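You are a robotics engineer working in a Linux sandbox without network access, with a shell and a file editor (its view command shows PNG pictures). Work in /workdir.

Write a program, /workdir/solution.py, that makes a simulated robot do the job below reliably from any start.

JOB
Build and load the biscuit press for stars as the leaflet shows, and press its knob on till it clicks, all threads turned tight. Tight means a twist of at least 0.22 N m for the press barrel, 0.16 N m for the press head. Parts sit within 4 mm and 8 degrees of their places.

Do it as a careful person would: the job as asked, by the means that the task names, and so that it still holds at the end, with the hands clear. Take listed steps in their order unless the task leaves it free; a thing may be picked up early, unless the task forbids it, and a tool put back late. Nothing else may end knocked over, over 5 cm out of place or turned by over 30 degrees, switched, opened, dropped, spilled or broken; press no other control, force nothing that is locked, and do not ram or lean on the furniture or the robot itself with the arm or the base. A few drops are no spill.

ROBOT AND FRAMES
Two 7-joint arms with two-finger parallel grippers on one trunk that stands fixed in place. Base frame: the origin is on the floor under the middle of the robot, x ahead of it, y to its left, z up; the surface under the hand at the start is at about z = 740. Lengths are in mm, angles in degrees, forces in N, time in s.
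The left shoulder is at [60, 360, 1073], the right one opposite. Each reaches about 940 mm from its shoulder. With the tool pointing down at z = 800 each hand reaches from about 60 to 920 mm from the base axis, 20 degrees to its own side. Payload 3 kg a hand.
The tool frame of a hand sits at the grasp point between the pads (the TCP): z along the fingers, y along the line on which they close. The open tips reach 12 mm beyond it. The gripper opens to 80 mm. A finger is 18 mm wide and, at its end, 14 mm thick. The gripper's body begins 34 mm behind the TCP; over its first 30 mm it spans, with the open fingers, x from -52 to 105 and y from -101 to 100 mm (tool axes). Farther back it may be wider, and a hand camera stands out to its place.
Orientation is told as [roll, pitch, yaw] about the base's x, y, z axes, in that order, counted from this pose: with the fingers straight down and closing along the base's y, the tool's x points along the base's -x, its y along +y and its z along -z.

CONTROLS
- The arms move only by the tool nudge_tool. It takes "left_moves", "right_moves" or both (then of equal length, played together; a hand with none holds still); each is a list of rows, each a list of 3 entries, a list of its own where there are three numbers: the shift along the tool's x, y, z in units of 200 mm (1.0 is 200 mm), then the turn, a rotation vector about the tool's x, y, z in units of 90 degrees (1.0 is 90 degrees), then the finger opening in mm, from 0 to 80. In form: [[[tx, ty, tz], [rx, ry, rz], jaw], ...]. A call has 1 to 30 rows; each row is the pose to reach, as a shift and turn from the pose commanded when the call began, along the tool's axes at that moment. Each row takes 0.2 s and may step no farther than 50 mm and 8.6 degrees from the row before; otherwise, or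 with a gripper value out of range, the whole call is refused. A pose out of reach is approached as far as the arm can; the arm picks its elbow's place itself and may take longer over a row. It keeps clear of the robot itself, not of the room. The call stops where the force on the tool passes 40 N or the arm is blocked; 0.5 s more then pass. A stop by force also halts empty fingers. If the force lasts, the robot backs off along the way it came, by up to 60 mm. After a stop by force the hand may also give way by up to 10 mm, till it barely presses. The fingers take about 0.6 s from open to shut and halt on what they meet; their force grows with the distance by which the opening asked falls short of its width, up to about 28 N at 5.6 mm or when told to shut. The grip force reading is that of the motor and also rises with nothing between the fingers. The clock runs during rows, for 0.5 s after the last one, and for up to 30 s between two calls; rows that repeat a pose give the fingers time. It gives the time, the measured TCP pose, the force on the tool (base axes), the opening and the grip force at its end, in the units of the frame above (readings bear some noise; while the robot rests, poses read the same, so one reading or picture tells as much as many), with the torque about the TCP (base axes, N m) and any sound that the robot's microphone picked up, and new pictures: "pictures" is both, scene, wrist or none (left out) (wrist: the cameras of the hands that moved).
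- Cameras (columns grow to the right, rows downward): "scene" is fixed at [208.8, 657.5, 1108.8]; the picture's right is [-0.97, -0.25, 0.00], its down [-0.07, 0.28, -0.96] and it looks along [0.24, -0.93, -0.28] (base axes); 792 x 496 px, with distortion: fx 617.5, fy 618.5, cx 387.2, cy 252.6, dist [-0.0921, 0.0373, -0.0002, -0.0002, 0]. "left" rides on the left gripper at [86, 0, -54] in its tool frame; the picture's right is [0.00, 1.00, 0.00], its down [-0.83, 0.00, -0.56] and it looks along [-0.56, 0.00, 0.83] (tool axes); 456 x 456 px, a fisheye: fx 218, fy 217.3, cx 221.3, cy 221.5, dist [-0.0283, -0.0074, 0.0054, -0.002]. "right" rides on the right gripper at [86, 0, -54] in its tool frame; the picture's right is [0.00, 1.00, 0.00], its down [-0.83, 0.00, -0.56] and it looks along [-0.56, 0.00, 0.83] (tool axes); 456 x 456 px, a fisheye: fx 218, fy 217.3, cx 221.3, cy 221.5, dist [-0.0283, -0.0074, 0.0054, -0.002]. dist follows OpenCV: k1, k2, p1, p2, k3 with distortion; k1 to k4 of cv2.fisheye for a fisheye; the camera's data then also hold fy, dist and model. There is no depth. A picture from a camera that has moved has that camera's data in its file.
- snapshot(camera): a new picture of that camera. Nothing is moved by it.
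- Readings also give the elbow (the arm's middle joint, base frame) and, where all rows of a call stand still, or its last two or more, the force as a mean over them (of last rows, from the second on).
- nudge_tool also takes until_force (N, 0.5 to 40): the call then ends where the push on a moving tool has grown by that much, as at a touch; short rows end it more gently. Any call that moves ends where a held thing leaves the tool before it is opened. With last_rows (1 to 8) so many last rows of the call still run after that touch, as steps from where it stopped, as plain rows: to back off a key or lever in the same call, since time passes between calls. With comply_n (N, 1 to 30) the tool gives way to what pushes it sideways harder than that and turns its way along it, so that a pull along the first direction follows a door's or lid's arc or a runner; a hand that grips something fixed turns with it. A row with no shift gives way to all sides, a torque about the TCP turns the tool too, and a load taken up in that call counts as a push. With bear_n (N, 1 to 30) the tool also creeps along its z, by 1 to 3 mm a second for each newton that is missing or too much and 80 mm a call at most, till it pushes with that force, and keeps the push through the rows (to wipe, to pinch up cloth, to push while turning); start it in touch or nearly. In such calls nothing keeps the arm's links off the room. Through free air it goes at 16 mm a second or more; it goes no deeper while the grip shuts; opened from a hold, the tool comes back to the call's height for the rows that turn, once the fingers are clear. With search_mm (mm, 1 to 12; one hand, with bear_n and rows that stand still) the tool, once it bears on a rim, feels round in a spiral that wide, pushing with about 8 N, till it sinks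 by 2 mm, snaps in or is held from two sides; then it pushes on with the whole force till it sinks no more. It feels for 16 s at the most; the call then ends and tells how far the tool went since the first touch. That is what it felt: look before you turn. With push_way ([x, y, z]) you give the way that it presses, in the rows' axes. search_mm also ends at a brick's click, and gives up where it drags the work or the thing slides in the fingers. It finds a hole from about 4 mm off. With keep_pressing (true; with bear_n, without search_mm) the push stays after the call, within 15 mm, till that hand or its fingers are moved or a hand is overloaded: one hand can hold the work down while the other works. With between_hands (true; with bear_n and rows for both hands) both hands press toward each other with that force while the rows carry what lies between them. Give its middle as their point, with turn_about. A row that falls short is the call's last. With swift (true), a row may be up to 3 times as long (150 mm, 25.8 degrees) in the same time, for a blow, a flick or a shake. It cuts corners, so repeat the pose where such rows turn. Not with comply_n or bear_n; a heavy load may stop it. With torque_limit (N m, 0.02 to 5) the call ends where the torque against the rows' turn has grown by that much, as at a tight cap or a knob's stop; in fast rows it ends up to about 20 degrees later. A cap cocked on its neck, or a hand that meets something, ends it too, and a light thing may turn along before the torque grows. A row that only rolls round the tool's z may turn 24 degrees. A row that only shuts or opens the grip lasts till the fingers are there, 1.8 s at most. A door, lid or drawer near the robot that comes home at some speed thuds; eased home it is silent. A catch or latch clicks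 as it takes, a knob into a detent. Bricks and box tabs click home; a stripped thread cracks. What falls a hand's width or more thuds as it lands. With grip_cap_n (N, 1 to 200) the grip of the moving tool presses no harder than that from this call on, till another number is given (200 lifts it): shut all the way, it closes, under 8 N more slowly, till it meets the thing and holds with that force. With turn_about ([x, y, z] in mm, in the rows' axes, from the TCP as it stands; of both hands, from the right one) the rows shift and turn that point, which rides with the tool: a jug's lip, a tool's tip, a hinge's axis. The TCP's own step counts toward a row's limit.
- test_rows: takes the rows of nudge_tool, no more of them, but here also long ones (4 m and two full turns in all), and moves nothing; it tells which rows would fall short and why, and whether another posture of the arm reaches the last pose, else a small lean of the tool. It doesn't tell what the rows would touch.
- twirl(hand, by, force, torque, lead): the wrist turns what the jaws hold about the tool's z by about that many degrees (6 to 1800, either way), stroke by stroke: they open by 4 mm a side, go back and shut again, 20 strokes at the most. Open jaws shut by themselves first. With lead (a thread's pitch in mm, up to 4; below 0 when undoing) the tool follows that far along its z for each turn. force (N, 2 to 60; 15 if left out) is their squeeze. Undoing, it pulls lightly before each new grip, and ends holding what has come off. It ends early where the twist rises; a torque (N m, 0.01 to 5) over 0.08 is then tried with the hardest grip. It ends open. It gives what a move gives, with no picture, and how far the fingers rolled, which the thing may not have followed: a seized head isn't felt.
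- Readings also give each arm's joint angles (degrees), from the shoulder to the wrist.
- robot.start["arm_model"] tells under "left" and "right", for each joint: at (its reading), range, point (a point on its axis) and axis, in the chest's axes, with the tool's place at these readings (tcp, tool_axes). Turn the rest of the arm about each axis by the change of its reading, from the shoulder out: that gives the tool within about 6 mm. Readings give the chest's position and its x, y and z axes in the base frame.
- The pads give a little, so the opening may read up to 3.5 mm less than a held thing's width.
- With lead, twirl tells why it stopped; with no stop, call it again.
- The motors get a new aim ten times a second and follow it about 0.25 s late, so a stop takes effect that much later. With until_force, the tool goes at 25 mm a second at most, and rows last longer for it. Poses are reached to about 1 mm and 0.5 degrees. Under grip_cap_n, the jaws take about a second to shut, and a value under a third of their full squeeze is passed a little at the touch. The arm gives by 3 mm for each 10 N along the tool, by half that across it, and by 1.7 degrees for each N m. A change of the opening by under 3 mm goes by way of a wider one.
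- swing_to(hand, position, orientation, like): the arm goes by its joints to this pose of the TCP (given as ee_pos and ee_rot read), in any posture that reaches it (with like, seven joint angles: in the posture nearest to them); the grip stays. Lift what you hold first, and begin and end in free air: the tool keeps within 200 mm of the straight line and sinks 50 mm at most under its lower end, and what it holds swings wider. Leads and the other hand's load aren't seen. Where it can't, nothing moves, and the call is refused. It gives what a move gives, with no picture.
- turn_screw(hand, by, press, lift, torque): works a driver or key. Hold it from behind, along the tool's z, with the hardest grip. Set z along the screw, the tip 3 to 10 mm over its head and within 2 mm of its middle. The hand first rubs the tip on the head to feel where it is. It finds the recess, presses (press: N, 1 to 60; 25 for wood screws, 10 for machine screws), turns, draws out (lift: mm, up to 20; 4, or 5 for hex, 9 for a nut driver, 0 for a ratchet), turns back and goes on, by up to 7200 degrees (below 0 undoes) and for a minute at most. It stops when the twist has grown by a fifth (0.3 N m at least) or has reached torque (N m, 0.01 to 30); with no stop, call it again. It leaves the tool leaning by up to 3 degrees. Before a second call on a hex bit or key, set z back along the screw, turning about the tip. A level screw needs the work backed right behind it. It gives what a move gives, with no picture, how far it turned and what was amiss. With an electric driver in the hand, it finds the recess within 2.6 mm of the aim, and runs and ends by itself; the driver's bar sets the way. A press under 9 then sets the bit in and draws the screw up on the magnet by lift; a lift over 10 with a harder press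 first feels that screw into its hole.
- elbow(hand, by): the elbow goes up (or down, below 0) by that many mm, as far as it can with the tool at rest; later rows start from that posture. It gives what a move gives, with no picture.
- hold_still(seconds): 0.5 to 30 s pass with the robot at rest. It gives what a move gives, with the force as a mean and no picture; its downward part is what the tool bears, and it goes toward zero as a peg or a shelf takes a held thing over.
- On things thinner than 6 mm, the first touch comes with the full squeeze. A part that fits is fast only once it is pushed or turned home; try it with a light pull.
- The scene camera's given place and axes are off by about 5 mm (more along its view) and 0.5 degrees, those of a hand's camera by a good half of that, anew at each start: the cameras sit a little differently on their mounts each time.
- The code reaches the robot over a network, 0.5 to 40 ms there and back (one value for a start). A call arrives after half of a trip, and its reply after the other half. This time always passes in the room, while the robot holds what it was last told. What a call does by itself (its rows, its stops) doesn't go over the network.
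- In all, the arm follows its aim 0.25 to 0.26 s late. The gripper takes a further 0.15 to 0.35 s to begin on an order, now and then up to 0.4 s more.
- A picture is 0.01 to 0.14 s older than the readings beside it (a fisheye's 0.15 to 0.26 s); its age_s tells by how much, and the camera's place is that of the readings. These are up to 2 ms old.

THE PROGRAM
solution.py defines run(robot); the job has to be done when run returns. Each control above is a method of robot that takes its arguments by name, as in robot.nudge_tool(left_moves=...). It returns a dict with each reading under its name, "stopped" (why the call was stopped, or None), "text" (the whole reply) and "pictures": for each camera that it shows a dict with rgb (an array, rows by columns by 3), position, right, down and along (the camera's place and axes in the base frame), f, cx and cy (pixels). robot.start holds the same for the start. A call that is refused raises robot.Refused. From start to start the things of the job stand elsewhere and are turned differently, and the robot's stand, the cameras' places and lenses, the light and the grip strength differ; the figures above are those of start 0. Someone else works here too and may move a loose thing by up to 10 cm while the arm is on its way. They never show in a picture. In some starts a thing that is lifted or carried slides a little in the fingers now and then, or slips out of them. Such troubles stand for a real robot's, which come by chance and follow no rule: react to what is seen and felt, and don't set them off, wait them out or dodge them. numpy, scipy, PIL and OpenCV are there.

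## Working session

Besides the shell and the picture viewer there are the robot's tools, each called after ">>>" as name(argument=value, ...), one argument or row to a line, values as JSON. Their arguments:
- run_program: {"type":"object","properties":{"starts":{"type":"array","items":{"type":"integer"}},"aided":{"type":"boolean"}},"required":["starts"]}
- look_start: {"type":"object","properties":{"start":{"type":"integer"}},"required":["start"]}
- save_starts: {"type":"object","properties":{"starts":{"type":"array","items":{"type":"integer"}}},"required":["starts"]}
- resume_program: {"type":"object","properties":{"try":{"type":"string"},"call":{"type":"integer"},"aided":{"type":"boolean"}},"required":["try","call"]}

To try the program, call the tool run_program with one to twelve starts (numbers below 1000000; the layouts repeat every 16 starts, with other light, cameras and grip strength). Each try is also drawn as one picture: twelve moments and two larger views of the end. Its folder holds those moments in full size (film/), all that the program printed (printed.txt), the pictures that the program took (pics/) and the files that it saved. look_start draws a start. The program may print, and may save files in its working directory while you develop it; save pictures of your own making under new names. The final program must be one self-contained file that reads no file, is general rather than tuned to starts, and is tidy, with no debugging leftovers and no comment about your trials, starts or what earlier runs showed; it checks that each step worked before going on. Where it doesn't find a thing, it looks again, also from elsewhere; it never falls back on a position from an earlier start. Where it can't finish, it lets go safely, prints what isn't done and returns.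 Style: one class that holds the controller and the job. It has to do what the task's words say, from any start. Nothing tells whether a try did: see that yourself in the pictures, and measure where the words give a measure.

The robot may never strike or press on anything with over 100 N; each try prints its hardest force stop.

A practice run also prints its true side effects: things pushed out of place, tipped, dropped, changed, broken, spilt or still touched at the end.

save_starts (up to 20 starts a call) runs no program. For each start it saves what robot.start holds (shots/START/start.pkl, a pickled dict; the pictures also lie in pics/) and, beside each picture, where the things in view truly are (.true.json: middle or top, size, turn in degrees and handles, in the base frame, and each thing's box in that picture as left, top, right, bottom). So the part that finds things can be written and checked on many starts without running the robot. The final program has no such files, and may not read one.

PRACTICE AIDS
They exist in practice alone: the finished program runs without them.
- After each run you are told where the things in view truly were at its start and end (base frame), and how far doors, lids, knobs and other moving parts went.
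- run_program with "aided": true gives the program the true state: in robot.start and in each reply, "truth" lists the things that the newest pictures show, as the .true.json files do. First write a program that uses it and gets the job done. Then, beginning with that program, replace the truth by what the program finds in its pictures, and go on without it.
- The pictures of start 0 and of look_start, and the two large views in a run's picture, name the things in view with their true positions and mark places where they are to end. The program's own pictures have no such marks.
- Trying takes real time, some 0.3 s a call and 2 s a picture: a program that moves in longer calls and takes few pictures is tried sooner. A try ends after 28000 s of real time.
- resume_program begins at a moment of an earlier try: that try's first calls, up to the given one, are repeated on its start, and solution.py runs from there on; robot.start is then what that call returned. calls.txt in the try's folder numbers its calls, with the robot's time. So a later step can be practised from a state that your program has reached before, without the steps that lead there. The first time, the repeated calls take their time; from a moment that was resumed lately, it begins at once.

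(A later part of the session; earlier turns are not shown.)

```bash
cd /workdir; cat src/22_find.py src/30_arm.py
```

```text
    # ------------------------------------------------------------ finding things

    def chart(self, views, hues, height, grid=GRID, hidden=()):
        """The share of some hues over a level plane, near views counting most and hidden solids not at all."""
        points = np.dstack([grid, np.full(grid.shape[:2], height)]).astype(np.float32)
        total, weights = 0, 1e-3
        for view in views:
            pixels, image = self.project(view, points), self.evidence(view, hues) * self.mask(view, hidden)
            weight = self.sample(view.free, pixels) * (300 / np.linalg.norm(points - view.eye, axis=-1)) ** 2
            total, weights = total + weight * self.sample(image, pixels), weights + weight
        return total / weights

    def map_room(self, views):
        """Find the table with the walls along it, the boards and the leaflet."""
        def patches(hue, height):
            mask = ndimage.binary_opening(self.chart(views, [hue], height) > 0.6, np.ones((3, 3)))
            labels, count = ndimage.label(mask)
            return sorted((GRID[labels == k + 1] for k in range(count)), key=len, reverse=True)

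        table = np.concatenate([patch for patch in patches('ground', TABLE) if len(patch) * CELL ** 2 > 2e4])
        self.table = low, high = np.percentile(table, [0.05, 99.95], axis=0)
        walls = [self.box([-2000, -2000, 0], [2000, low[1], 3000]), self.box([high[0], -2000, 0], [3000, 2000, 3000])]
        self.boards = []
        for patch in patches('teal', BOARD):
            if len(patch) * CELL ** 2 > 1e4:
                centre, size, yaw = cv2.minAreaRect(patch.astype(np.float32))
                half = np.array(size) / 2 + CELL
                self.boards.append(self.box([*-half, TABLE], [*half, BOARD], self.turn(yaw * UP), [*centre, 0]))

        paper = self.chart(views, ['pale', 'dark'], TABLE)
        cells = np.stack(np.meshgrid(*[np.arange(-70, 71) * CELL] * 2, [0], indexing='ij'), -1)[:, :, 0]
        found = []
        for yaw in range(-30, 31, 2):
            deep, wide = np.abs(cells @ self.turn(yaw * UP) - [15, 0, 0]).T[:2].swapaxes(1, 2)
            inside = (deep < 15) & (wide < LEAFLET.width / 2)
            around = ~inside & (np.abs((cells @ self.turn(yaw * UP))[..., 0]) < 30) & (wide < LEAFLET.width / 2 + 30)
            score = cv2.filter2D(paper, -1, inside / inside.sum() - around / around.sum())
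            score[((GRID < low) | (GRID > high - [100, 0])).any(-1)] = 0
            found.append((score.max(), yaw, GRID.reshape(-1, 2)[score.argmax()]))
        score, yaw, foot = max(found, key=lambda entry: entry[0])
        if score > 0.4:
            frame, foot, side = self.turn(yaw * UP), np.array([*foot, TABLE]), LEAFLET.width / 2 + 5
            self.leaflet = [self.box([-2, -side, 0], [12, side, LEAFLET.length], frame @ self.turn([0, LEAFLET.lean, 0]), foot),
                            self.box([0, -side, 0], [220, side, 3], frame, foot)]
        self.room[1:] = walls + self.boards + self.leaflet

    def on_axis(self, part, within=20):
        """Whether a part is on, in or over the press."""
        return self.base in self.parts and np.linalg.norm((part.centre - self.parts[self.base].centre)[:2]) < within

    def together(self, name):
        """The names of a part and, if it is the press's foot, of all that is on or in it."""
        if name != self.base or name not in self.parts:
            return [name]
        return [part.name for part in self.parts.values() if self.on_axis(part)]

    def rivals(self, name):
        """The solids of all the other parts."""
        own = self.together(name)
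        return [solid for part in self.parts.values() if part.name not in own for solid in self.solids(part)]

    def taken(self, name, points):
        """Which points are too near other things to belong to a part. A disc may lie on or against another part."""
        return (self.distance(self.rivals(name), points) < (-6 if 'disc' in name else 6)) | (
            self.distance(self.leaflet, points) < 10)

    def seeds(self, name, views, near):
        """Places on the table where the pictures show a spot of the part's colour."""
        wanted = ((GRID > self.table[0] + [10, 40]) & (GRID < self.table[1] - 40)).all(-1)
        if near is not None:
            wanted &= np.linalg.norm(GRID - near[:2], axis=-1) < 160
        if not wanted.any():
            return []
        window = ndimage.find_objects(ndimage.binary_dilation(wanted, iterations=12).astype(int))[0]
        grid, radius = GRID[window], max(piece[0] for piece in SHAPES[name].pieces)
        points = np.dstack([grid, np.full(grid.shape[:2], TABLE + 15)])
        chart = self.chart(views, SHAPES[name].hues, TABLE + 18, grid, self.leaflet)
        unwanted = ~wanted[window] | self.taken(name, points) | (self.distance(self.leaflet, points) < 20)
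        chart[unwanted] = 0
        disc = cv2.getStructuringElement(cv2.MORPH_ELLIPSE, (2 * int(radius / CELL) + 1,) * 2)
        chart = cv2.filter2D(chart, -1, disc / disc.sum()) - 0.7 * cv2.blur(chart, (25, 25))
        peaks = (chart == ndimage.maximum_filter(chart, 13)) & (chart > 0.04) & ~unwanted
        return grid[peaks][np.argsort(-chart[peaks])][:6]

    def resting(self, name, place):
        """The ways in which a part can rest on the table at a place."""
        for tilt in SHAPES[name].tilts:
            for azimuth in range(0, 180 if self.two_ended(name) and tilt == 90 else 360, 15 if self.length(name) > 50 else 45):
                part = self.part(name, [*place, 0], self.turn(tilt * self.level(azimuth)) @ UP)
                yield self.part(name, [*place, TABLE - self.lowest(part)], part.axis)
                if tilt % 180 == 0:
                    break

    def caught(self, name):
        """The ways in which a part can hang in the press's mouth after a mishap."""
        if not self.troubles or name not in CATCHES or self.base not in self.parts:
            return []
        own, height, tilts = CATCHES[name]
        pivot = self.along(self.in_press(name, height), 0)
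        axes = [self.turn(tilt * self.level(azimuth)) @ UP for tilt, azimuth in product(tilts, range(0, 360, 12))]
        return [self.part(name, pivot + (self.length(name) / 2 - own) * axis, axis) for axis in axes]

    def in_mouth(self, part):
        return any(np.linalg.norm(way.centre - part.centre) < 15 for way in self.caught(part.name))

    @staticmethod
    def two_ended(name):
        return len(SHAPES[name].pieces) == 1 and name != 'ring'

    def slide(self, part, views, offsets):
        """The offset at which the part's colour ends best at its outline, and how well."""
        total, count = 0, 10
        for view in views:
            points, normals, _ = self.outline(part, view.eye, 5.0)
            points = np.concatenate([points - 2.5 * normals, points + 3.5 * normals])
            pixels = self.project(view, points)
            slopes = np.stack([self.project(view, points + axis) - pixels for axis in np.eye(3)], 1)
            pixels = pixels + (offsets @ slopes.swapaxes(0, 1).reshape(3, -1)).reshape(len(offsets), -1, 2)
            inner, outer = np.split(self.sample(self.evidence(view, SHAPES[part.name].hues), pixels), 2, 1)
            free = np.minimum(*np.split(self.sample(view.free, pixels), 2, 1))
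            total, count = total + ((inner - outer) * free).sum(1), count + free.sum(1)
        best = np.argmax(total / count)
        return (total / count)[best], self.part(part.name, part.centre + offsets[best], part.axis)

    def nearest_views(self, views, point, count):
        seeing = [view for view in views if self.sample(view.free, self.project(view, point[None]))[0] > 0.5]
        return sorted(seeing, key=lambda view: np.linalg.norm(view.eye - point))[:count]

    def weigh(self, guess, views):
        """Fit a guess to some views. Its match counts less if it floats or is sunk into something."""
        part = self.fit([guess], views, (10, 10, 5), 10, reaches=(4, 3, 2, 2))[0]
        gap = self.distance(self.room, self.surface_points(self.solids(part), 5)).min()
        if gap < 0 or not ('disc' in part.name or self.in_mouth(part)):
            part.match *= 0.5 + 0.5 * np.exp(-(gap / 8) ** 2)
        return part

    def refine(self, part, views):
        """Tip a part this way and that as long as it matches better, since it may lean on something."""
        for _ in range(4):
            axes = self.turn(9 * self.level(np.arange(0, 360, 60))) @ UP @ self.turn(self.swing(UP, part.axis)).T
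            tipped = sorted((self.slide(self.part(part.name, part.centre, axis), views, NEARBY)
                             for axis in [part.axis, *axes]), key=lambda entry: -entry[0])
            best = max((self.weigh(guess, views) for _, guess in tipped[:3]), key=lambda fitted: fitted.match)
            if best.match < part.match + 0.04:
                break
            part = best
        return part

    def search(self, name, views, near=None):
        """The best match for a loose part in some views, or None if none is good."""
        span = np.arange(-1, 1.01, 0.1) * max(20, self.length(name) / 2.6)
        grounds = np.array([TABLE, BOARD, DISC_RACK][:2 + ('disc' in name)])
        around = np.array(list(product(span, span, grounds - TABLE)))
        trials = [(np.array([*place, TABLE + 20]), list(self.resting(name, place)), around)
                  for place in self.seeds(name, views, near)]
        guesses, found = [], []
        for point, ways, offsets in trials + [(way.centre, [way], NEARBY) for way in self.caught(name)]:
            seeing = self.nearest_views(views, point, 4)
            guesses += [self.slide(way, seeing, offsets) + (seeing,) for way in ways if len(seeing) > 1]
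        for _, guess, seeing in sorted(guesses, key=lambda entry: -entry[0]):
            if len(found) < 10 and (not self.taken(name, guess.centre) or self.in_mouth(guess)) and all(
                    np.linalg.norm(guess.centre - old.centre) > 12 or self.angle(guess.axis, old.axis) > 20
                    for _, _, old in found):
                found.append((self.weigh(guess, seeing), seeing, guess))
        found = sorted(found, key=lambda entry: -entry[0].match)[:3]
        parts = [self.refine(part, seeing) if found[0][0].match < 0.55 else part for part, seeing, _ in found]
        return max((part for part in parts if part.match > 0.24), key=lambda part: part.match, default=None)
    # ------------------------------------------------------------ the arms' shape and reach

    def body_solids(self):
        """The hand without its fingers, in tool axes."""
        return [self.box([-19, -101, -60], [19, 101, -34]), self.box([-28, -101, -105], [28, 101, -60]),
                self.box([-52, -17, -84], [-28, 17, -44]), self.box([-30, 0, -150], [30, 90, -105]),
                self.box([-15, -14, -14], [15, 14, 14], self.turn([0, 50, 0]), [88, 0, -67]),
                self.box([-32, -9, -6], [32, 9, 6], self.turn([0, -23, 0]), [52, 0, -84])]

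    @staticmethod
    def surface_points(solids, spacing):
        points = []
        for centre, frame, size, _ in solids:
            half = size if len(size) == 3 else size[[0, 0, 1]]
            grid = np.array(list(product(*(np.linspace(-1, 1, int(2 * h / spacing) + 2) for h in half))))
            grid = grid[np.abs(grid).max(1) == 1]
            if len(size) == 2:
                grid[:, :2] *= (np.abs(grid[:, :2]).max(1) / np.maximum(np.hypot(*grid[:, :2].T), 1e-9))[:, None]
            points.append(centre + grid * half @ frame.T)
        return np.concatenate(points)

    def posture(self, hand, position, axes):
        """Elbow, wrist and the least margin to a joint's end (about in degrees) with the elbow up."""
        mirror = np.array([1, -HANDS[hand], 1])
        shoulder, tool = np.array([60, -360, 1073]), axes * mirror[:, None] * mirror
        flange = position * mirror - 207 * tool[..., 2]
        crank = self.unit(shoulder + 300 * UP - flange)
        for _ in range(5):
            wrist = flange + 88 * crank
            span = np.linalg.norm(wrist - shoulder, axis=-1, keepdims=True)
            way = (wrist - shoulder) / span
            hinge = self.unit(np.cross(UP, way))
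            foot = np.clip((327 ** 2 - 393 ** 2 + span ** 2) / (2 * span), -327, 327)
            elbow = shoulder + foot * way + np.sqrt(327 ** 2 - foot ** 2) * np.cross(way, hinge)
            forearm = self.unit(wrist - elbow)
            forearm = self.unit(forearm + 0.215 * np.cross(hinge, forearm))
            pivot = self.unit(np.cross(forearm, tool[..., 2]))
            crank = np.cross(pivot, tool[..., 2])
        bend = self.angle(forearm, tool[..., 2])
        spin = np.degrees(np.arctan2(-np.sum(crank * tool[..., 1], -1), np.sum(crank * tool[..., 0], -1)))
        margin = np.min([164 - self.angle(hinge, pivot), 164 - np.abs((spin + 225) % 360 - 180), 170 - bend,
                         2 * (bend - 8), 716 - span[..., 0], span[..., 0] - 230], 0)
        return elbow * mirror, wrist * mirror, margin

    def limbs(self, hand, position, axes):
        """Balls (centres, radii) that fill the arm from the hand to the elbow."""
        elbow, wrist, _ = self.posture(hand, position, axes)
        flange = position - np.outer([150, 180, 210, 240], axes[:, 2])
        return np.concatenate([flange, np.linspace(wrist, elbow, 8)]), np.array([50] * 4 + [62] * 6 + [85, 105])

    def obstacles(self, hand, but=None, parked=False):
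        """The room, the trunk, the parts but one, and the other arm as it is now or as it will be when parked."""
        other, parts = self.other(hand), [part for part in self.parts.values() if part.name != but]
        if self.held[other] and not parked:
            parts.append(self.load(other))
        pose, width = ((PARKED[other], TOOL_DOWN), OPEN) if parked else (self.pose(other), self.reading(other, 'width'))
        things = [solid for part in parts for solid in self.solids(part)]
        return self.room + self.trunk + things + self.arm_solids(other, *pose, width)

    def arm_solids(self, hand, position, axes, width):
        balls = [(centre, np.eye(3), np.full(3, radius), radius) for centre, radius in zip(*self.limbs(hand, position, axes))]
        return balls + self.placed(self.body_solids() + self.finger_solids(width), position, axes)

    def gaps(self, hand, poses, width, solids, load=None):
        """The least gap between each solid and the arm, with its load, over some poses."""
        shape = [self.body_points, self.surface_points(self.finger_solids(width), 7)]
        shape = np.concatenate(shape + ([self.surface_points(self.solids(load), 10)] if load else []))
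        least = np.full(len(solids), np.inf)
        for position, axes in poses:
            centres, radii = self.limbs(hand, position, axes)
            points = position + shape @ axes.T
            for index, solid in enumerate(solids):
                gap = self.distance([solid], np.r_[centres, [position - 60 * axes[:, 2]]]) - np.r_[radii, 200]
                near = self.distance([solid], points).min() if gap[-1] < 40 else gap[-1]
                least[index] = min(least[index], gap[:-1].min(), near)
        return least

    def clearance(self, hand, poses, width, solids, load=None):
        return self.gaps(hand, poses, width, solids, load).min()

    def margins(self, hand, positions, axes):
        """How easily an arm takes some poses; each earlier failure near a pose counts against it."""
        margin = self.posture(hand, positions, axes)[2]
        for failed in self.awkward[hand]:
            margin = np.where(self.apart((positions, axes), failed) < 100, np.minimum(margin, 35) - 22, margin)
        return margin

    def margin(self, hand, poses):
        return self.margins(hand, *map(np.array, zip(*poses))).min()

    def apart(self, one, other):
        """The distance between two poses, a degree counting as 4 mm."""
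        return np.linalg.norm(one[0] - other[0], axis=-1) + 4 * self.angle(one[1].swapaxes(-1, -2), other[1].T).max(-1)

    # ------------------------------------------------------------ moving

    @staticmethod
    def other(hand):
        return 'left' if hand == 'right' else 'right'

    def reading(self, hand, what):
        return np.array(self.state[f'{hand}_{what}'], float)

    def pose(self, hand):
        axes = Rotation.from_euler('xyz', self.reading(hand, 'ee_rot'), degrees=True).as_matrix()
        return self.reading(hand, 'ee_pos'), axes @ TOOL_DOWN

    def load(self, hand):
        """Where a hand's load is now."""
        return self.moved(self.held[hand], *self.pose(hand))

    def line(self, start, end, step=40.0, long_way=False):
        """Poses from one pose to another, with the fingers' tilt and their spin changing evenly."""
        tilts = [self.swing(-UP, axes[:, 2]) for _, axes in (start, end)]
        flat = [self.turn(-tilt) @ axes for tilt, (_, axes) in zip(tilts, (start, end))]
        spin = Rotation.from_matrix(flat[1] @ flat[0].T).as_rotvec(degrees=True)[2]
        spin -= long_way * np.copysign(360, spin)
        count = 1 + int(max(np.linalg.norm(end[0] - start[0]) / step, (abs(spin) + np.linalg.norm(tilts[1] - tilts[0])) / 8))
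        return [(start[0] + (end[0] - start[0]) * t,
                 self.turn(tilts[0] + (tilts[1] - tilts[0]) * t) @ self.turn(spin * t * UP) @ flat[0])
                for t in np.arange(1, count + 1) / count]

    def rows(self, hand, poses):
        position, axes = self.pose(hand)
        return {hand + '_moves': [[(axes.T @ (p - position) / 200).tolist(),
                                   (Rotation.from_matrix(axes.T @ a).as_rotvec(degrees=True) / 90).tolist(),
                                   float(self.jaws[hand])] for p, a in poses]}

    def nudge(self, hand, poses, may_block=False, **options):
        """Play some poses. Returns whether they were ended early for a reason that was allowed for."""
        for first in range(0, len(poses), 20):
            batch = poses[first:first + 20]
            if first:
                batch = self.line(self.pose(hand), batch[0]) + batch[1:]
            self.state = self.robot.nudge_tool(**self.rows(hand, batch), **options)
            if self.held[hand] and (self.reading(hand, 'width') < 4 or 'left the tool' in str(self.state['stopped'])):
                name = self.held[hand].name
                self.lost[name], self.held[hand] = self.load(hand), None
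                raise LookupError(f'the {name} slipped out of the fingers')
            stopped = self.state['stopped']
            if stopped:
                if 'blocked' in stopped:
                    self.raise_elbow(hand)
                if options.keys() & {'until_force', 'torque_limit'} or may_block and 'blocked' in stopped:
                    return True
                raise LookupError(f'the {hand} arm was {stopped}')
        return False

    def move(self, hand, position, axes=None, step=40.0, **options):
        start = self.pose(hand)
        return self.nudge(hand, self.line(start, (position, start[1] if axes is None else axes), step), **options)

    def shift(self, hand, offset, step=40.0, **options):
        return self.move(hand, self.pose(hand)[0] + offset, None, step, **options)

    def settle(self, hand, position, axes, within=0.4):
        """Close in on a pose until the readings agree with it."""
        for _ in range(5):
            now = self.pose(hand)
            if np.linalg.norm(now[0] - position) < within and self.angle(now[1].T, axes.T).max() < 0.5:
                return
            self.move(hand, now[0] + 0.85 * (position - now[0]), axes, 15)
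        self.check_arrival(hand, (position, axes), 9)

    def check_arrival(self, hand, goal, within):
        if self.apart(self.pose(hand), goal) > within:
            self.awkward[hand].append(goal)
            raise LookupError(f'the {hand} arm fell short')

    def set_jaws(self, hand, opening):
        self.jaws[hand] = opening
        self.nudge(hand, [self.pose(hand)] * 2)

    def route(self, hand, goal):
        """Poses that lead to a goal by the lowest way that is clear of everything and easy on the wrist."""
        start, solids, load = self.pose(hand), self.obstacles(hand), self.held[hand]
        width = max(self.reading(hand, 'width'), self.jaws[hand])
        enough_gap = 30 if load else 20
        enough_margin = 30 if self.angle(start[1][:, 2], goal[1][:, 2]) > 40 else 5
        ways = []
        for height in np.arange(min(start[0][2], goal[0][2], 1100), 1110, 25):
            rise, fall = ((np.maximum(position, [-np.inf, -np.inf, height]), axes) for position, axes in (start, goal))
            via = (rise[0] + fall[0]) / 2, self.turn(self.swing(start[1][:, 2], -UP)) @ start[1]
            across = [first + self.line(then, fall, long_way=long_way)
                      for first, then in (([], rise), (self.line(rise, via), via)) for long_way in (False, True)]
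            across = max(across, key=lambda poses: min(self.margin(hand, poses), 30) - 0.2 * len(poses))
            lack = max(enough_margin - self.margin(hand, across), 0)
            lack += 3 * max(enough_gap - self.clearance(hand, across[:-1] or across, width, solids, load), 0)
            ways.append((lack, self.line(start, rise, 30) + across + self.line(fall, goal, 30)))
            if not lack:
                break
        poses = min(ways, key=lambda way: way[0])[1]
        ends = self.clearance(hand, [start, goal], width, solids, load)
        if self.clearance(hand, poses, width, solids, load) < min(ends - 2, 2):
            self.awkward[hand].append(goal)
            raise LookupError(f'the {hand} arm has no clear way')
        return poses

    def travel(self, hand, position, axes):
        """Go to a pose through free air, and mind the elbow on the way, the more often the nearer it is to a wall."""
        goal = np.array(position, float), axes
        for _ in range(2):
            poses, blocked = self.route(hand, goal), False
            while poses and not blocked:
                count = 4 if self.distance(self.room, self.reading(hand, 'elbow')) < 175 else 12
                batch, poses = poses[:count], poses[count:]
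                blocked = self.nudge(hand, self.line(self.pose(hand), batch[0]) + batch[1:], may_block=True)
                self.raise_elbow(hand)
            if self.apart(self.pose(hand), goal) < 25:
                break
        self.check_arrival(hand, goal, 25)

    def raise_elbow(self, hand):
        """Bring the elbow back to the top of its swing if it has sagged, or strayed towards a wall."""
        elbow, top = self.reading(hand, 'elbow'), self.posture(hand, *self.pose(hand))[0]
        if top[2] - elbow[2] > 25 or self.distance(self.room, elbow) < min(self.distance(self.room, top) - 12, 150):
            self.state = self.robot.elbow(hand=hand, by=max(float(top[2] - elbow[2]), 30))

    def park(self, hand):
        if self.apart(self.pose(hand), (PARKED[hand], TOOL_DOWN)) > 30:
            self.travel(hand, PARKED[hand], TOOL_DOWN)

    def look(self, hand):
        """A view from a hand's camera. What the hand holds is masked; view.load is a view without that mask."""
        self.nudge(hand, [self.pose(hand)], pictures='wrist')
        view = self.read_picture(hand, self.state['pictures'][hand], *self.pose(hand), self.reading(hand, 'width'))
        other = self.other(hand)
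        if np.linalg.norm(self.pose(other)[0] - view.position) < 200:
            solids = self.body_solids() + self.finger_solids(self.reading(other, 'width'))
            view.free = view.free * self.mask(view, self.placed(solids, *self.pose(other)))
        if self.held[hand]:
            view.load = Record(**vars(view))
            view.free = view.free * self.mask(view, self.solids(self.load(hand)))
        self.last_view[hand] = view
        return view
```

```bash
cd /workdir; cat src/40_look.py src/50_grip.py
```

```text
    # ------------------------------------------------------------ looking

    def survey(self):
        """Views of the whole table from above."""
        views = []
        for hand, side in HANDS.items():
            self.park(self.other(hand))
            for x, y in ((430, 330), (660, 330), (660, 90), (430, 90)):
                self.travel(hand, [x, y * side, 1000 + 50 * bool(self.held[hand] or self.base == 'body')], TOOL_DOWN)
                views.append(self.look(hand))
        return views

    def bearing(self, hand, point):
        """The azimuth of a point as seen from a shoulder."""
        return np.degrees(np.arctan2(point[1] - 360 * HANDS[hand], point[0] - 60))

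    def look_at(self, hand, point, offset, swivel=0, tilt=0, part=None):
        """A view with the point at about an offset in tool axes.

        It is taken from the nearest pose that is clear and in reach, and from which little of a part is hidden.
        """
        self.park(self.other(hand))
        solids, home, poses = self.obstacles(hand), 180 + self.bearing(hand, point), []
        for more, lean, back in product((0, 30, -30, 60, -60, 100, -100), (0, -20, 20, -35), (0, 30, 60, 100, 150)):
            axes = self.aim(home - HANDS[hand] * (swivel + more), tilt + lean)
            position = point - axes @ (offset + back * UP)
            hidden = self.hidden_share(part, position + axes @ CAMERA) if part else 0
            poses.append((abs(more) + 2.5 * abs(lean) + back + 400 * max(hidden - 0.1, 0), position, axes))
        for _, *pose in sorted(poses, key=lambda entry: entry[0]):
            if self.margin(hand, [pose]) > 12 and self.clearance(hand, [pose], OPEN, solids, self.held[hand]) > 20:
                self.travel(hand, *pose)
                return self.look(hand)
        raise LookupError(f'the {hand} hand has no place to look from')

    def hidden_share(self, part, eye):
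        """How much of a part the other parts hide from a camera."""
        rays = np.linspace(self.surface_points(self.solids(part), 25), eye, 16)[2:]
        return (self.distance(self.rivals(self.base if self.on_axis(part) else part.name), rays) < 3).any(0).mean()

    def close_views(self, hand, part, height=55):
        top = np.array([*part.centre[:2], 2 * part.centre[2] - self.lowest(part)])
        return [self.look_at(hand, top, (25, side, height), part=part) for side in (-45, 45)]

    def shows(self, view, part):
        """How well a view bears out a part's pose."""
        return self.fit([part], [view], 1, 1, reaches=(3, 2))[0].match

    def note(self, part):
        """Remember where a part is. What is on the press goes with its foot."""
        for name in self.together(part.name):
            if name != part.name:
                self.parts[name].centre[:2] += (part.centre - self.parts[part.name].centre)[:2]
        if part.name == 'barrel':
            part.axis = part.axis * np.copysign(1, part.axis @ self.barrel_way(part))
        self.parts[part.name] = part
        self.lost.pop(part.name, None)
        return part

    def barrel_way(self, barrel):
        """Roughly where the barrel's top points. Its ends look alike, but only the top takes the head.

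        It lies as it lay before, or with its foot towards the place from which it has toppled.
        """
        board = min(self.boards, key=lambda board: self.distance([board], barrel.centre), default=[barrel.centre])
        before = self.lost.get('barrel') or self.parts.get('barrel') or self.part('barrel', board[0])
        level = [1, 1, abs(barrel.axis[2]) > 0.8]
        return (before.axis + (barrel.centre - before.centre) / 150) * level

    def guides(self):
        """The parts by which the press is seen, the best first."""
        parts = [self.parts[name] for name in ('head', self.base) if name in self.together(self.base)]
        return [self.standing(part.name, part.centre, self.lowest(part)) for part in parts]

    def sight_press(self, views):
        """Correct the press's place by some views; a flat view tells little of its range. Returns whether they show it."""
        for guide in self.guides():
            seen = self.fit([guide], views, (3, 3, 0.01), 0.01, reaches=(5, 4, 3, 2, 2))[0]
            print('       sight', seen.name, seen.centre - guide.centre, round(seen.match, 2))  # dev
            if seen.match > 0.17:
                ray = self.unit(seen.centre - views[0].eye)
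                place = seen.centre - max(1 - 3 * ray[2] ** 2, 0) * ((seen.centre - guide.centre) @ ray) * ray
                self.note(self.standing(self.base, place, self.ground(place)))
                return True
        return False

    def nearest_hand(self, point, at_work='right'):
        return at_work if point[1] * HANDS[at_work] > -50 else self.other(at_work)

    def locate(self, name, hand=None):
        """Find a part by two close views: where it was last seen, else from higher up, else anywhere on the table."""
        misses = int(name in self.lost)
        if misses:
            self.parts[name] = self.standing(name, self.lost[name].centre, TABLE)
        for tries in range(7):
            if name not in self.parts or misses == 2:
                found, misses = self.seek(name, self.survey()), 0
                if not found:
                    continue
                self.note(found)
            old = self.parts[name]
            views = self.close_views(hand or self.nearest_hand(old.centre), old, 150 if misses else 55)
            part = self.seek(name, views, old.centre)
            if part:
                self.note(part)
                steady = min(self.shows(view, part) for view in views) > 0.5 * part.match
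                if not misses and np.linalg.norm(part.centre - old.centre) < (30 if steady else 3 * (tries > 1)):
                    self.check_neighbours(name, views)
                    return part, views
            misses = 0 if part else misses + 1
        raise RuntimeError(f'the {name} is nowhere to be seen')

    def check_neighbours(self, name, views):
        """Look for the other things in sight again if they aren't where they were."""
        inside = set(self.together(self.base)) - {self.base}
        for other in [part for part in self.parts.values() if part.name not in inside | {name}]:
            seeing = [view for view in self.nearest_views(views, other.centre, 4)
                      if np.linalg.norm(view.eye - other.centre) < 400]
            if len(seeing) > 1 and self.fit([other], seeing, 3, 3, reaches=(4, 3, 2))[0].match < 0.2:
                found = self.search(other.name, seeing, other.centre)
                if found and found.match > 0.35:
                    self.note(found)

    def seek(self, name, views, near=None):
        """Search for a part, which may lie where another was that it has pushed away."""
        part = self.search(name, views, near)
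        if not part:
            self.check_neighbours(name, views)
        return part or self.search(name, views, near)

    def take_stock(self):
        """Map the room, find the parts, and learn from the coloured ones how the cameras sit on their mounts."""
        views = self.survey()
        self.map_room(views)
        self.find_all(views)
        for hand, side in HANDS.items():
            for _ in range(3):
                mark = min(self.marks(), key=lambda part: np.linalg.norm(part.centre[:2] - [500, 150 * side]))
                close = [self.look_at(hand, mark.centre, *way) for way in
                         (((0, -40, 130), 0, 25), ((10, 30, 100), -80, 20), ((20, 0, 70), 0, 0),
                          ((40, -30, 110), 80, -20), ((10, 0, 100), 160, 20))]
                marks = self.fit(self.marks(), views + close, 10, 5, reaches=(8, 6, 4, 3, 2, 2), mounts=True)
                self.parts.update((part.name, part) for part in marks)
                if min(self.shows(view, self.parts[mark.name]) for view in close) > 0.3:
                    views += close
                    break
                self.locate(mark.name, hand)
        self.find_all(views[:8], [part.name for part in marks])

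    def marks(self):
        return [part for name, part in self.parts.items() if not {'pale', 'dark'} & set(SHAPES[name].hues)]

    def find_all(self, views, known=()):
        for name in SHAPES:
            found = name != 'body' and name not in known and self.search(name, views)
            if found:
                self.note(found)

    # ------------------------------------------------------------ planning grips

    def gripped(self, name, height, depth, slant):
        """A part in tool axes, as it sits in a grip."""
        axis = self.turn([0, -slant, 0]) @ -UP
        return self.part(name, depth * UP + (self.length(name) / 2 - height) * axis, axis)

    def grip_width(self, load):
        """The widest piece of a part that lies between the pads."""
        pads = np.array(list(product((-8, 0, 8), [0], (-8, 0, 11))))
        heights = (pads - self.along(load, 0)) @ load.axis
        return 2 * max((radius for radius, bottom, top, _ in SHAPES[load.name].pieces
                        if bottom < heights.max() and top > heights.min()), default=0)

    def holding(self, load, part, azimuth):
        """The pose at which a hand's load is where a part is, for one azimuth or many."""
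        upright = self.turn(self.swing(TOOL_DOWN @ load.axis, UP)) @ TOOL_DOWN
        axes = self.turn(self.swing(UP, part.axis)) @ self.turn(np.multiply.outer(np.add(azimuth, 180), UP)) @ upright
        return part.centre - axes @ load.centre, axes

    def best_hold(self, hand, load, part, width, solids, above=40, azimuths=range(0, 360, 10)):
        """The best pose to hold a part in, with room to come and go, and its cost."""
        positions, axes = self.holding(load, part, azimuths)
        ways = np.array([positions + offset for offset in (0, -22 * axes[..., 2], -50 * axes[..., 2], above * UP)])
        margins = self.margins(hand, ways, axes).min(0) * (positions[:, 2] - 200 * axes[:, 2, 2] > TABLE + 50)
        home = self.aim(180 + self.bearing(hand, part.centre), 0)
        costs = np.maximum(35 - margins, 0) + 0.03 * self.angle(axes[..., 1], home[:, 1])
        best = Record(cost=np.inf)
        for index in np.argsort(costs):
            way = [(position, axes[index]) for position in ways[:, index]]
            if margins[index] > 10 and costs[index] < best.cost and self.clearance(hand, way[:1], width, solids) > 0.5:
                gaps = self.gaps(hand, way, width, solids)
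                cost = costs[index] + 40 * np.exp(-gaps / 6).sum()
                if gaps.min() > 0.5 and cost < best.cost:
                    best = Record(cost=cost, hand=hand, load=load, part=part, width=width, azimuth=azimuths[index])
        return best

    def plan_pick(self, part, onward, near_hand):
        """The best grip on a part from which the hand can go on; onward(hand, load) gives the cost of that."""
        shape, best = SHAPES[part.name], Record(cost=np.inf)
        ends = [part] + [self.part(part.name, part.centre, -part.axis)] * ('dough' in part.name)
        options = [(8 * rank + 0.2 * abs(slant - shape.slant) + max(-45 - slant, 0) + 5 * (hand != near_hand),
                    hand, grip, slant, end)
                   for (rank, grip), slant, hand, end in product(enumerate(shape.grips), range(-165, 181, 15), HANDS, ends)
                   if abs(self.angle(end.axis, UP) - abs(slant)) < 62 and (slant % 180 == 0 or 'disc' not in part.name)]
        for cost, hand, grip, slant, end in sorted(options, key=lambda option: option[0]):
            if cost >= best.cost:
                break
            load, solids = self.gripped(part.name, *grip, slant), self.obstacles(hand, parked=True)
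            holds = [self.best_hold(hand, load, end, min(self.grip_width(load) + room, OPEN), solids) for room in (22, 12)]
            hold = min(holds, key=lambda hold: hold.cost)
            if cost + hold.cost < best.cost:
                hold.cost += cost + onward(hand, load)
                best = min(best, hold, key=lambda hold: hold.cost)
        return best

    def in_press(self, name, height):
        """A part on the press's axis, with its foot at a height over the press's."""
        base = self.parts[self.base]
        return self.standing(name, base.centre, self.ground(base.centre) + height)

    def plan_insert(self, hand, load):
        seat = SEATS[load.name]
        return self.best_hold(hand, load, self.in_press(load.name, seat.entered + 0.5), self.grip_width(load) + 12,
                              self.obstacles(hand, load.name, True), seat.mouth - seat.entered + 28)

    def ground(self, place):
        """The height of what lies under a place."""
        return BOARD if self.distance(self.room, np.array([*place[:2], BOARD - 2])) < 0 else TABLE

    def free_places(self, name, near):
        """Places on the bare table with room round them, the best first."""
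        places = GRID[::5, ::5].reshape(-1, 2)
        places = places[((places > self.table[0] + 70) & (places < self.table[1] - 70)).all(1)]
        points = np.c_[places, np.full(len(places), TABLE + 8)]
        room = np.minimum(self.distance(self.rivals(name), points) - 15, self.distance(self.room[1:], points))
        cost = np.linalg.norm(places - near[:2], axis=1) - 3 * np.minimum(room, 70)
        return [places[index] for index in np.argsort(cost) if room[index] > 40]

    def plan_rest(self, hand, load, away=None):
        """Where and how to set a load down: upright if it can be, in reach of both hands, and away from a part."""
        solids = self.obstacles(hand, load.name, True)
        places = [place for place in self.free_places(load.name, MIDDLE)
                  if not away or np.linalg.norm(place - away.centre[:2]) > 190]
        for tilt in SHAPES[load.name].tilts:
            for place in places[:12:4]:
                parts = [part for part in self.resting(load.name, place) if abs(self.angle(part.axis, UP) - tilt) < 1]
                for part in parts[::max(len(parts) // 4, 1)]:
                    part.centre += 4 * UP
                    hold = self.best_hold(hand, load, part, self.grip_width(load) + 12, solids)
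                    if hold.cost < np.inf:
                        hold.cost += 2 * tilt
                        return hold
        return Record(cost=np.inf)

    # ------------------------------------------------------------ handling

    def grasp(self, hold, views=(), look=True):
        """Come in along the fingers, with a last look on the way, and shut them on a part."""
        hand, load, part = hold.hand, hold.load, hold.part
        position, axes = self.holding(load, part, hold.azimuth)
        self.jaws[hand] = hold.width
        self.travel(hand, position - 50 * axes[:, 2], axes)
        if look:
            view = self.look(hand)
            play, lean = ((3, 3, 0.01), 0.01) if part.axis[2] == 1 else (3, 3)
            part = self.fit([part], [*views, view], play, lean, reaches=(5, 3, 2, 2))[0]
            if self.shows(view, part) < 0.15:
                raise LookupError(f'the {part.name} is no longer where it was')
        position, axes = self.holding(load, part, hold.azimuth)
        self.settle(hand, position - 50 * axes[:, 2], axes, 1.5)
        if self.move(hand, position - 2 * axes[:, 2], axes, 5, until_force=5):
            self.awkward[hand].append((position, axes))
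            raise LookupError(f'the fingers met something on the way to the {part.name}')
        self.settle(hand, position, axes)
        position, axes = self.pose(hand)
        self.set_jaws(hand, SHUT)
        if not -4 < self.reading(hand, 'width') - self.grip_width(load) < 2:
            raise LookupError(f'the fingers did not get hold of the {part.name}')
        found = self.relative(part, position, axes)
        return self.part(part.name, found.centre * [1, 0, 1], found.axis * [1, 0, 1])

    def steady(self, part):
        """A part that is seen to stand upright on a level support does so exactly."""
        foot = self.lowest(part)
        supports = [self.ground(part.centre)] + [DISC_RACK] * ('disc' in part.name)
        level = min(supports, key=lambda height: abs(height - foot))
        axis = part.axis * (np.sign(part.axis[2]) if self.two_ended(part.name) else 1)
        if self.angle(axis, UP) < 7 and abs(self.along(self.part(part.name, part.centre), 0)[2] - level) < 3:
            return self.standing(part.name, part.centre, level)
        return part

    def lift(self, hold, views=()):
        self.park(self.other(hold.hand))
        self.held[hold.hand] = self.grasp(hold, views)
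        del self.parts[hold.part.name]
        self.shift(hold.hand, 30 * UP, 10)

    def check_load(self, hand):
        """Take a view and follow the load if it has slid between the pads: a little any way, or far downwards."""
        view, load, fits = self.look(hand), self.held[hand], []
        down = self.unit(-view.axes[2] * [1, 0, 1])
        slides = [*product(np.arange(-7.5, 8, 2.5), repeat=2), *product((-2.5, 0, 2.5), np.arange(10, 23, 2.5))]
        for aside, sunk in slides:
            guess = self.part(load.name, load.centre + np.cross([0, aside, 0], down) + sunk * down, load.axis)
            seen = self.fit([self.moved(guess, view.position, view.axes)], [view.load], (0.6, 0.4, 0.6), 0.5,
                            view.axes, (4, 3, 2))[0]
            slid = self.relative(seen, view.position, view.axes)
            fits.append((seen.match - 0.03 * min(np.linalg.norm(slid.centre - load.centre), 4), slid))
        score, slid = max(fits, key=lambda fit: fit[0])
        print('       slid', slid.centre - load.centre, round(score, 2))  # dev
        if score > 0.19:
            self.held[hand] = self.part(load.name, slid.centre, load.axis)
        return view

    def lower(self, hand, part, azimuth, force=3):
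        """Lower the load towards where a part is until it touches. Returns the height of its foot."""
        self.move(hand, *self.holding(self.held[hand], part, azimuth), 1.5, until_force=force)
        return self.along(self.load(hand), 0)[2]

    def release(self, hand):
        """Open the fingers a little and draw them back."""
        if self.held[hand]:
            self.parts[self.held[hand].name] = self.steady(self.load(hand))
        self.held[hand] = None
        if self.jaws[hand] == SHUT:
            self.set_jaws(hand, min(self.reading(hand, 'width') + 13, OPEN))
        if self.shift(hand, -50 * self.pose(hand)[1][:, 2], 10, may_block=True):
            self.shift(hand, 50 * UP, 10)

    def set_down(self, hand, hold=None):
        """Set the load down on a free place; if it cannot be made to stand there, just as it is."""
        hold, load = hold or self.plan_rest(hand, self.held[hand]), self.load(hand)
        if hold.cost < np.inf:
            position, axes = self.holding(self.held[hand], hold.part, hold.azimuth)
            self.travel(hand, position + 35 * UP, axes)
            self.check_load(hand)
            position, axes = self.holding(self.held[hand], hold.part, hold.azimuth)
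            self.settle(hand, position + 25 * UP, axes, 1)
        else:
            position, axes = self.pose(hand)
            self.travel(hand, position + [*self.free_places(load.name, load.centre)[0] - load.centre[:2], 30], axes)
        self.shift(hand, (TABLE - 8 - self.lowest(self.load(hand))) * UP, 1.75, until_force=3)
        self.release(hand)

    def hand_over(self, giver):
        """Pass a part that is held by its foot's side to the other hand, top first. Returns that hand."""
        taker, load = self.other(giver), self.held[giver]
        part = self.part(load.name, MEETING_PLACE, [0, HANDS[taker], 0])
        hold = self.best_hold(giver, load, part, OPEN, self.obstacles(giver, load.name), 0)
        if hold.cost < np.inf:
            self.travel(giver, *self.holding(load, part, hold.azimuth))
            self.check_load(giver)
            load = self.gripped(load.name, *SHAPES[load.name].grips[0], 0)
            hold = self.best_hold(taker, load, self.load(giver), OPEN, self.obstacles(taker), 0)
        if hold.cost == np.inf:
            raise LookupError(f'the {load.name} cannot be passed on')
        self.held[taker], self.held[giver] = self.grasp(hold, look=False), None
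        self.release(giver)
        self.park(giver)
        return taker

    def insert(self, hand):
        """Lower the load into its seat. If it lands on the rim, look again and feel for the opening in a ring."""
        name, seat = self.held[hand].name, SEATS[self.held[hand].name]
        rings = [[radius * self.level(azimuth) for azimuth in range(0, 360, step)]
                 for radius, step in ((0, 360), (1.1, 60), (2.2, 30))]
        for offsets in (rings[0], rings[0] + rings[1], rings[2]):
            hold = self.hover(hand)
            floor = self.ground(hold.part.centre)
            self.travel(hand, *self.holding(self.held[hand], self.in_press(name, seat.mouth + 28), hold.azimuth))
            if self.lower(hand, self.in_press(name, seat.mouth + 5), hold.azimuth) > floor + seat.mouth + 10:
                raise LookupError(f'the {name} hangs lower than it seems to')
            if self.base == 'ring':
                self.gauge(hand, hold, floor + seat.mouth)
            landed = floor + seat.mouth + 2
            for place in hold.part.centre + offsets:
                self.settle(hand, *self.holding(self.held[hand], self.standing(name, place, landed + 2), hold.azimuth), 0.3)
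                landed = self.lower(hand, self.standing(name, place, floor + seat.rest - 4), hold.azimuth)
                tips_on_rim = seat.inner and self.pose(hand)[0][2] - FINGERTIP < floor + seat.mouth + 1.6
                if landed < floor + seat.entered or tips_on_rim:
                    return
                self.shift(hand, 3 * UP)
            self.shift(hand, (floor + seat.mouth + 25 - landed) * UP, 10)
        raise LookupError(f'the {name} does not go in')

    def gauge(self, hand, hold, rim):
        """Land the load on the press's rim to feel how low it hangs, which a picture alone leaves in doubt."""
        name, view = hold.part.name, self.last_view[hand]
        place = hold.part.centre + 8 * self.pose(hand)[1][:, 1]
        self.move(hand, *self.holding(self.held[hand], self.standing(name, place, rim + 6), hold.azimuth), 5)
        error = rim - self.lower(hand, self.standing(name, place, rim - 7), hold.azimuth)
        print('       gauge %.1f' % error)  # dev
        if abs(error) < 6:
            seen = self.moved(self.held[hand], view.position, view.axes)
            ray = self.along(seen, 0) - view.eye
            seen.centre += error * ray / ray[2]
            seen = self.fit([seen], [view.load], (0.7, 0.7, 0.01), 0.01, reaches=(4, 3, 2))[0]
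            self.held[hand] = self.relative(seen, view.position, view.axes)
        self.shift(hand, 4 * UP)

    def hover(self, hand):
        """Hold the load beside the press's mouth and see where both are. Returns the hold for putting it in."""
        name, seat = self.held[hand].name, SEATS[self.held[hand].name]
        for _ in range(3):
            hold = self.plan_insert(hand, self.held[hand])
            if hold.cost == np.inf:
                break
            self.travel(hand, *self.vantage(hand, *self.holding(hold.load, self.in_press(name, seat.mouth + 28), hold.azimuth)))
            if self.sight_press([self.check_load(hand)]):
                hold.part = self.in_press(name, seat.rest)
                return hold
            self.note(self.steady(self.locate(self.base, hand)[0]))
        raise LookupError(f'the {name} cannot be lined up with the press')

    def vantage(self, hand, position, axes):
        """The nearest pose to a given one from which the camera sees the press past the load."""
        view, load, guide, ranked = self.last_view[hand], self.held[hand], self.guides()[0], []
        free = self.free_pixels(view, self.reading(hand, 'width'))
        free = free * self.mask(view, self.solids(self.moved(load, view.position, view.axes)))
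        for radius, azimuth, rise in product((40, 70, 100, 140), range(0, 360, 30), (0, 40)):
            place = position + radius * self.level(azimuth) + rise * UP
            points = self.outline(guide, place + axes @ view.axes.T @ (view.eye - view.position), 4)[0]
            pixels = self.project(view, view.position + (points - place) @ axes @ view.axes.T)
            aside = np.abs(pixels.mean(0) - np.array(free.shape) / 2)
            ranked.append((radius + rise + 600 * (1 - self.sample(free, pixels).mean()) + aside @ [0.6, 0.2], place))
        solids = self.obstacles(hand)
        for _, place in sorted(ranked, key=lambda entry: entry[0]):
            if self.margin(hand, [(place, axes)]) > 10 and self.clearance(hand, [(place, axes)], 60, solids, load) > 20:
                return place, axes
        return position, axes
```

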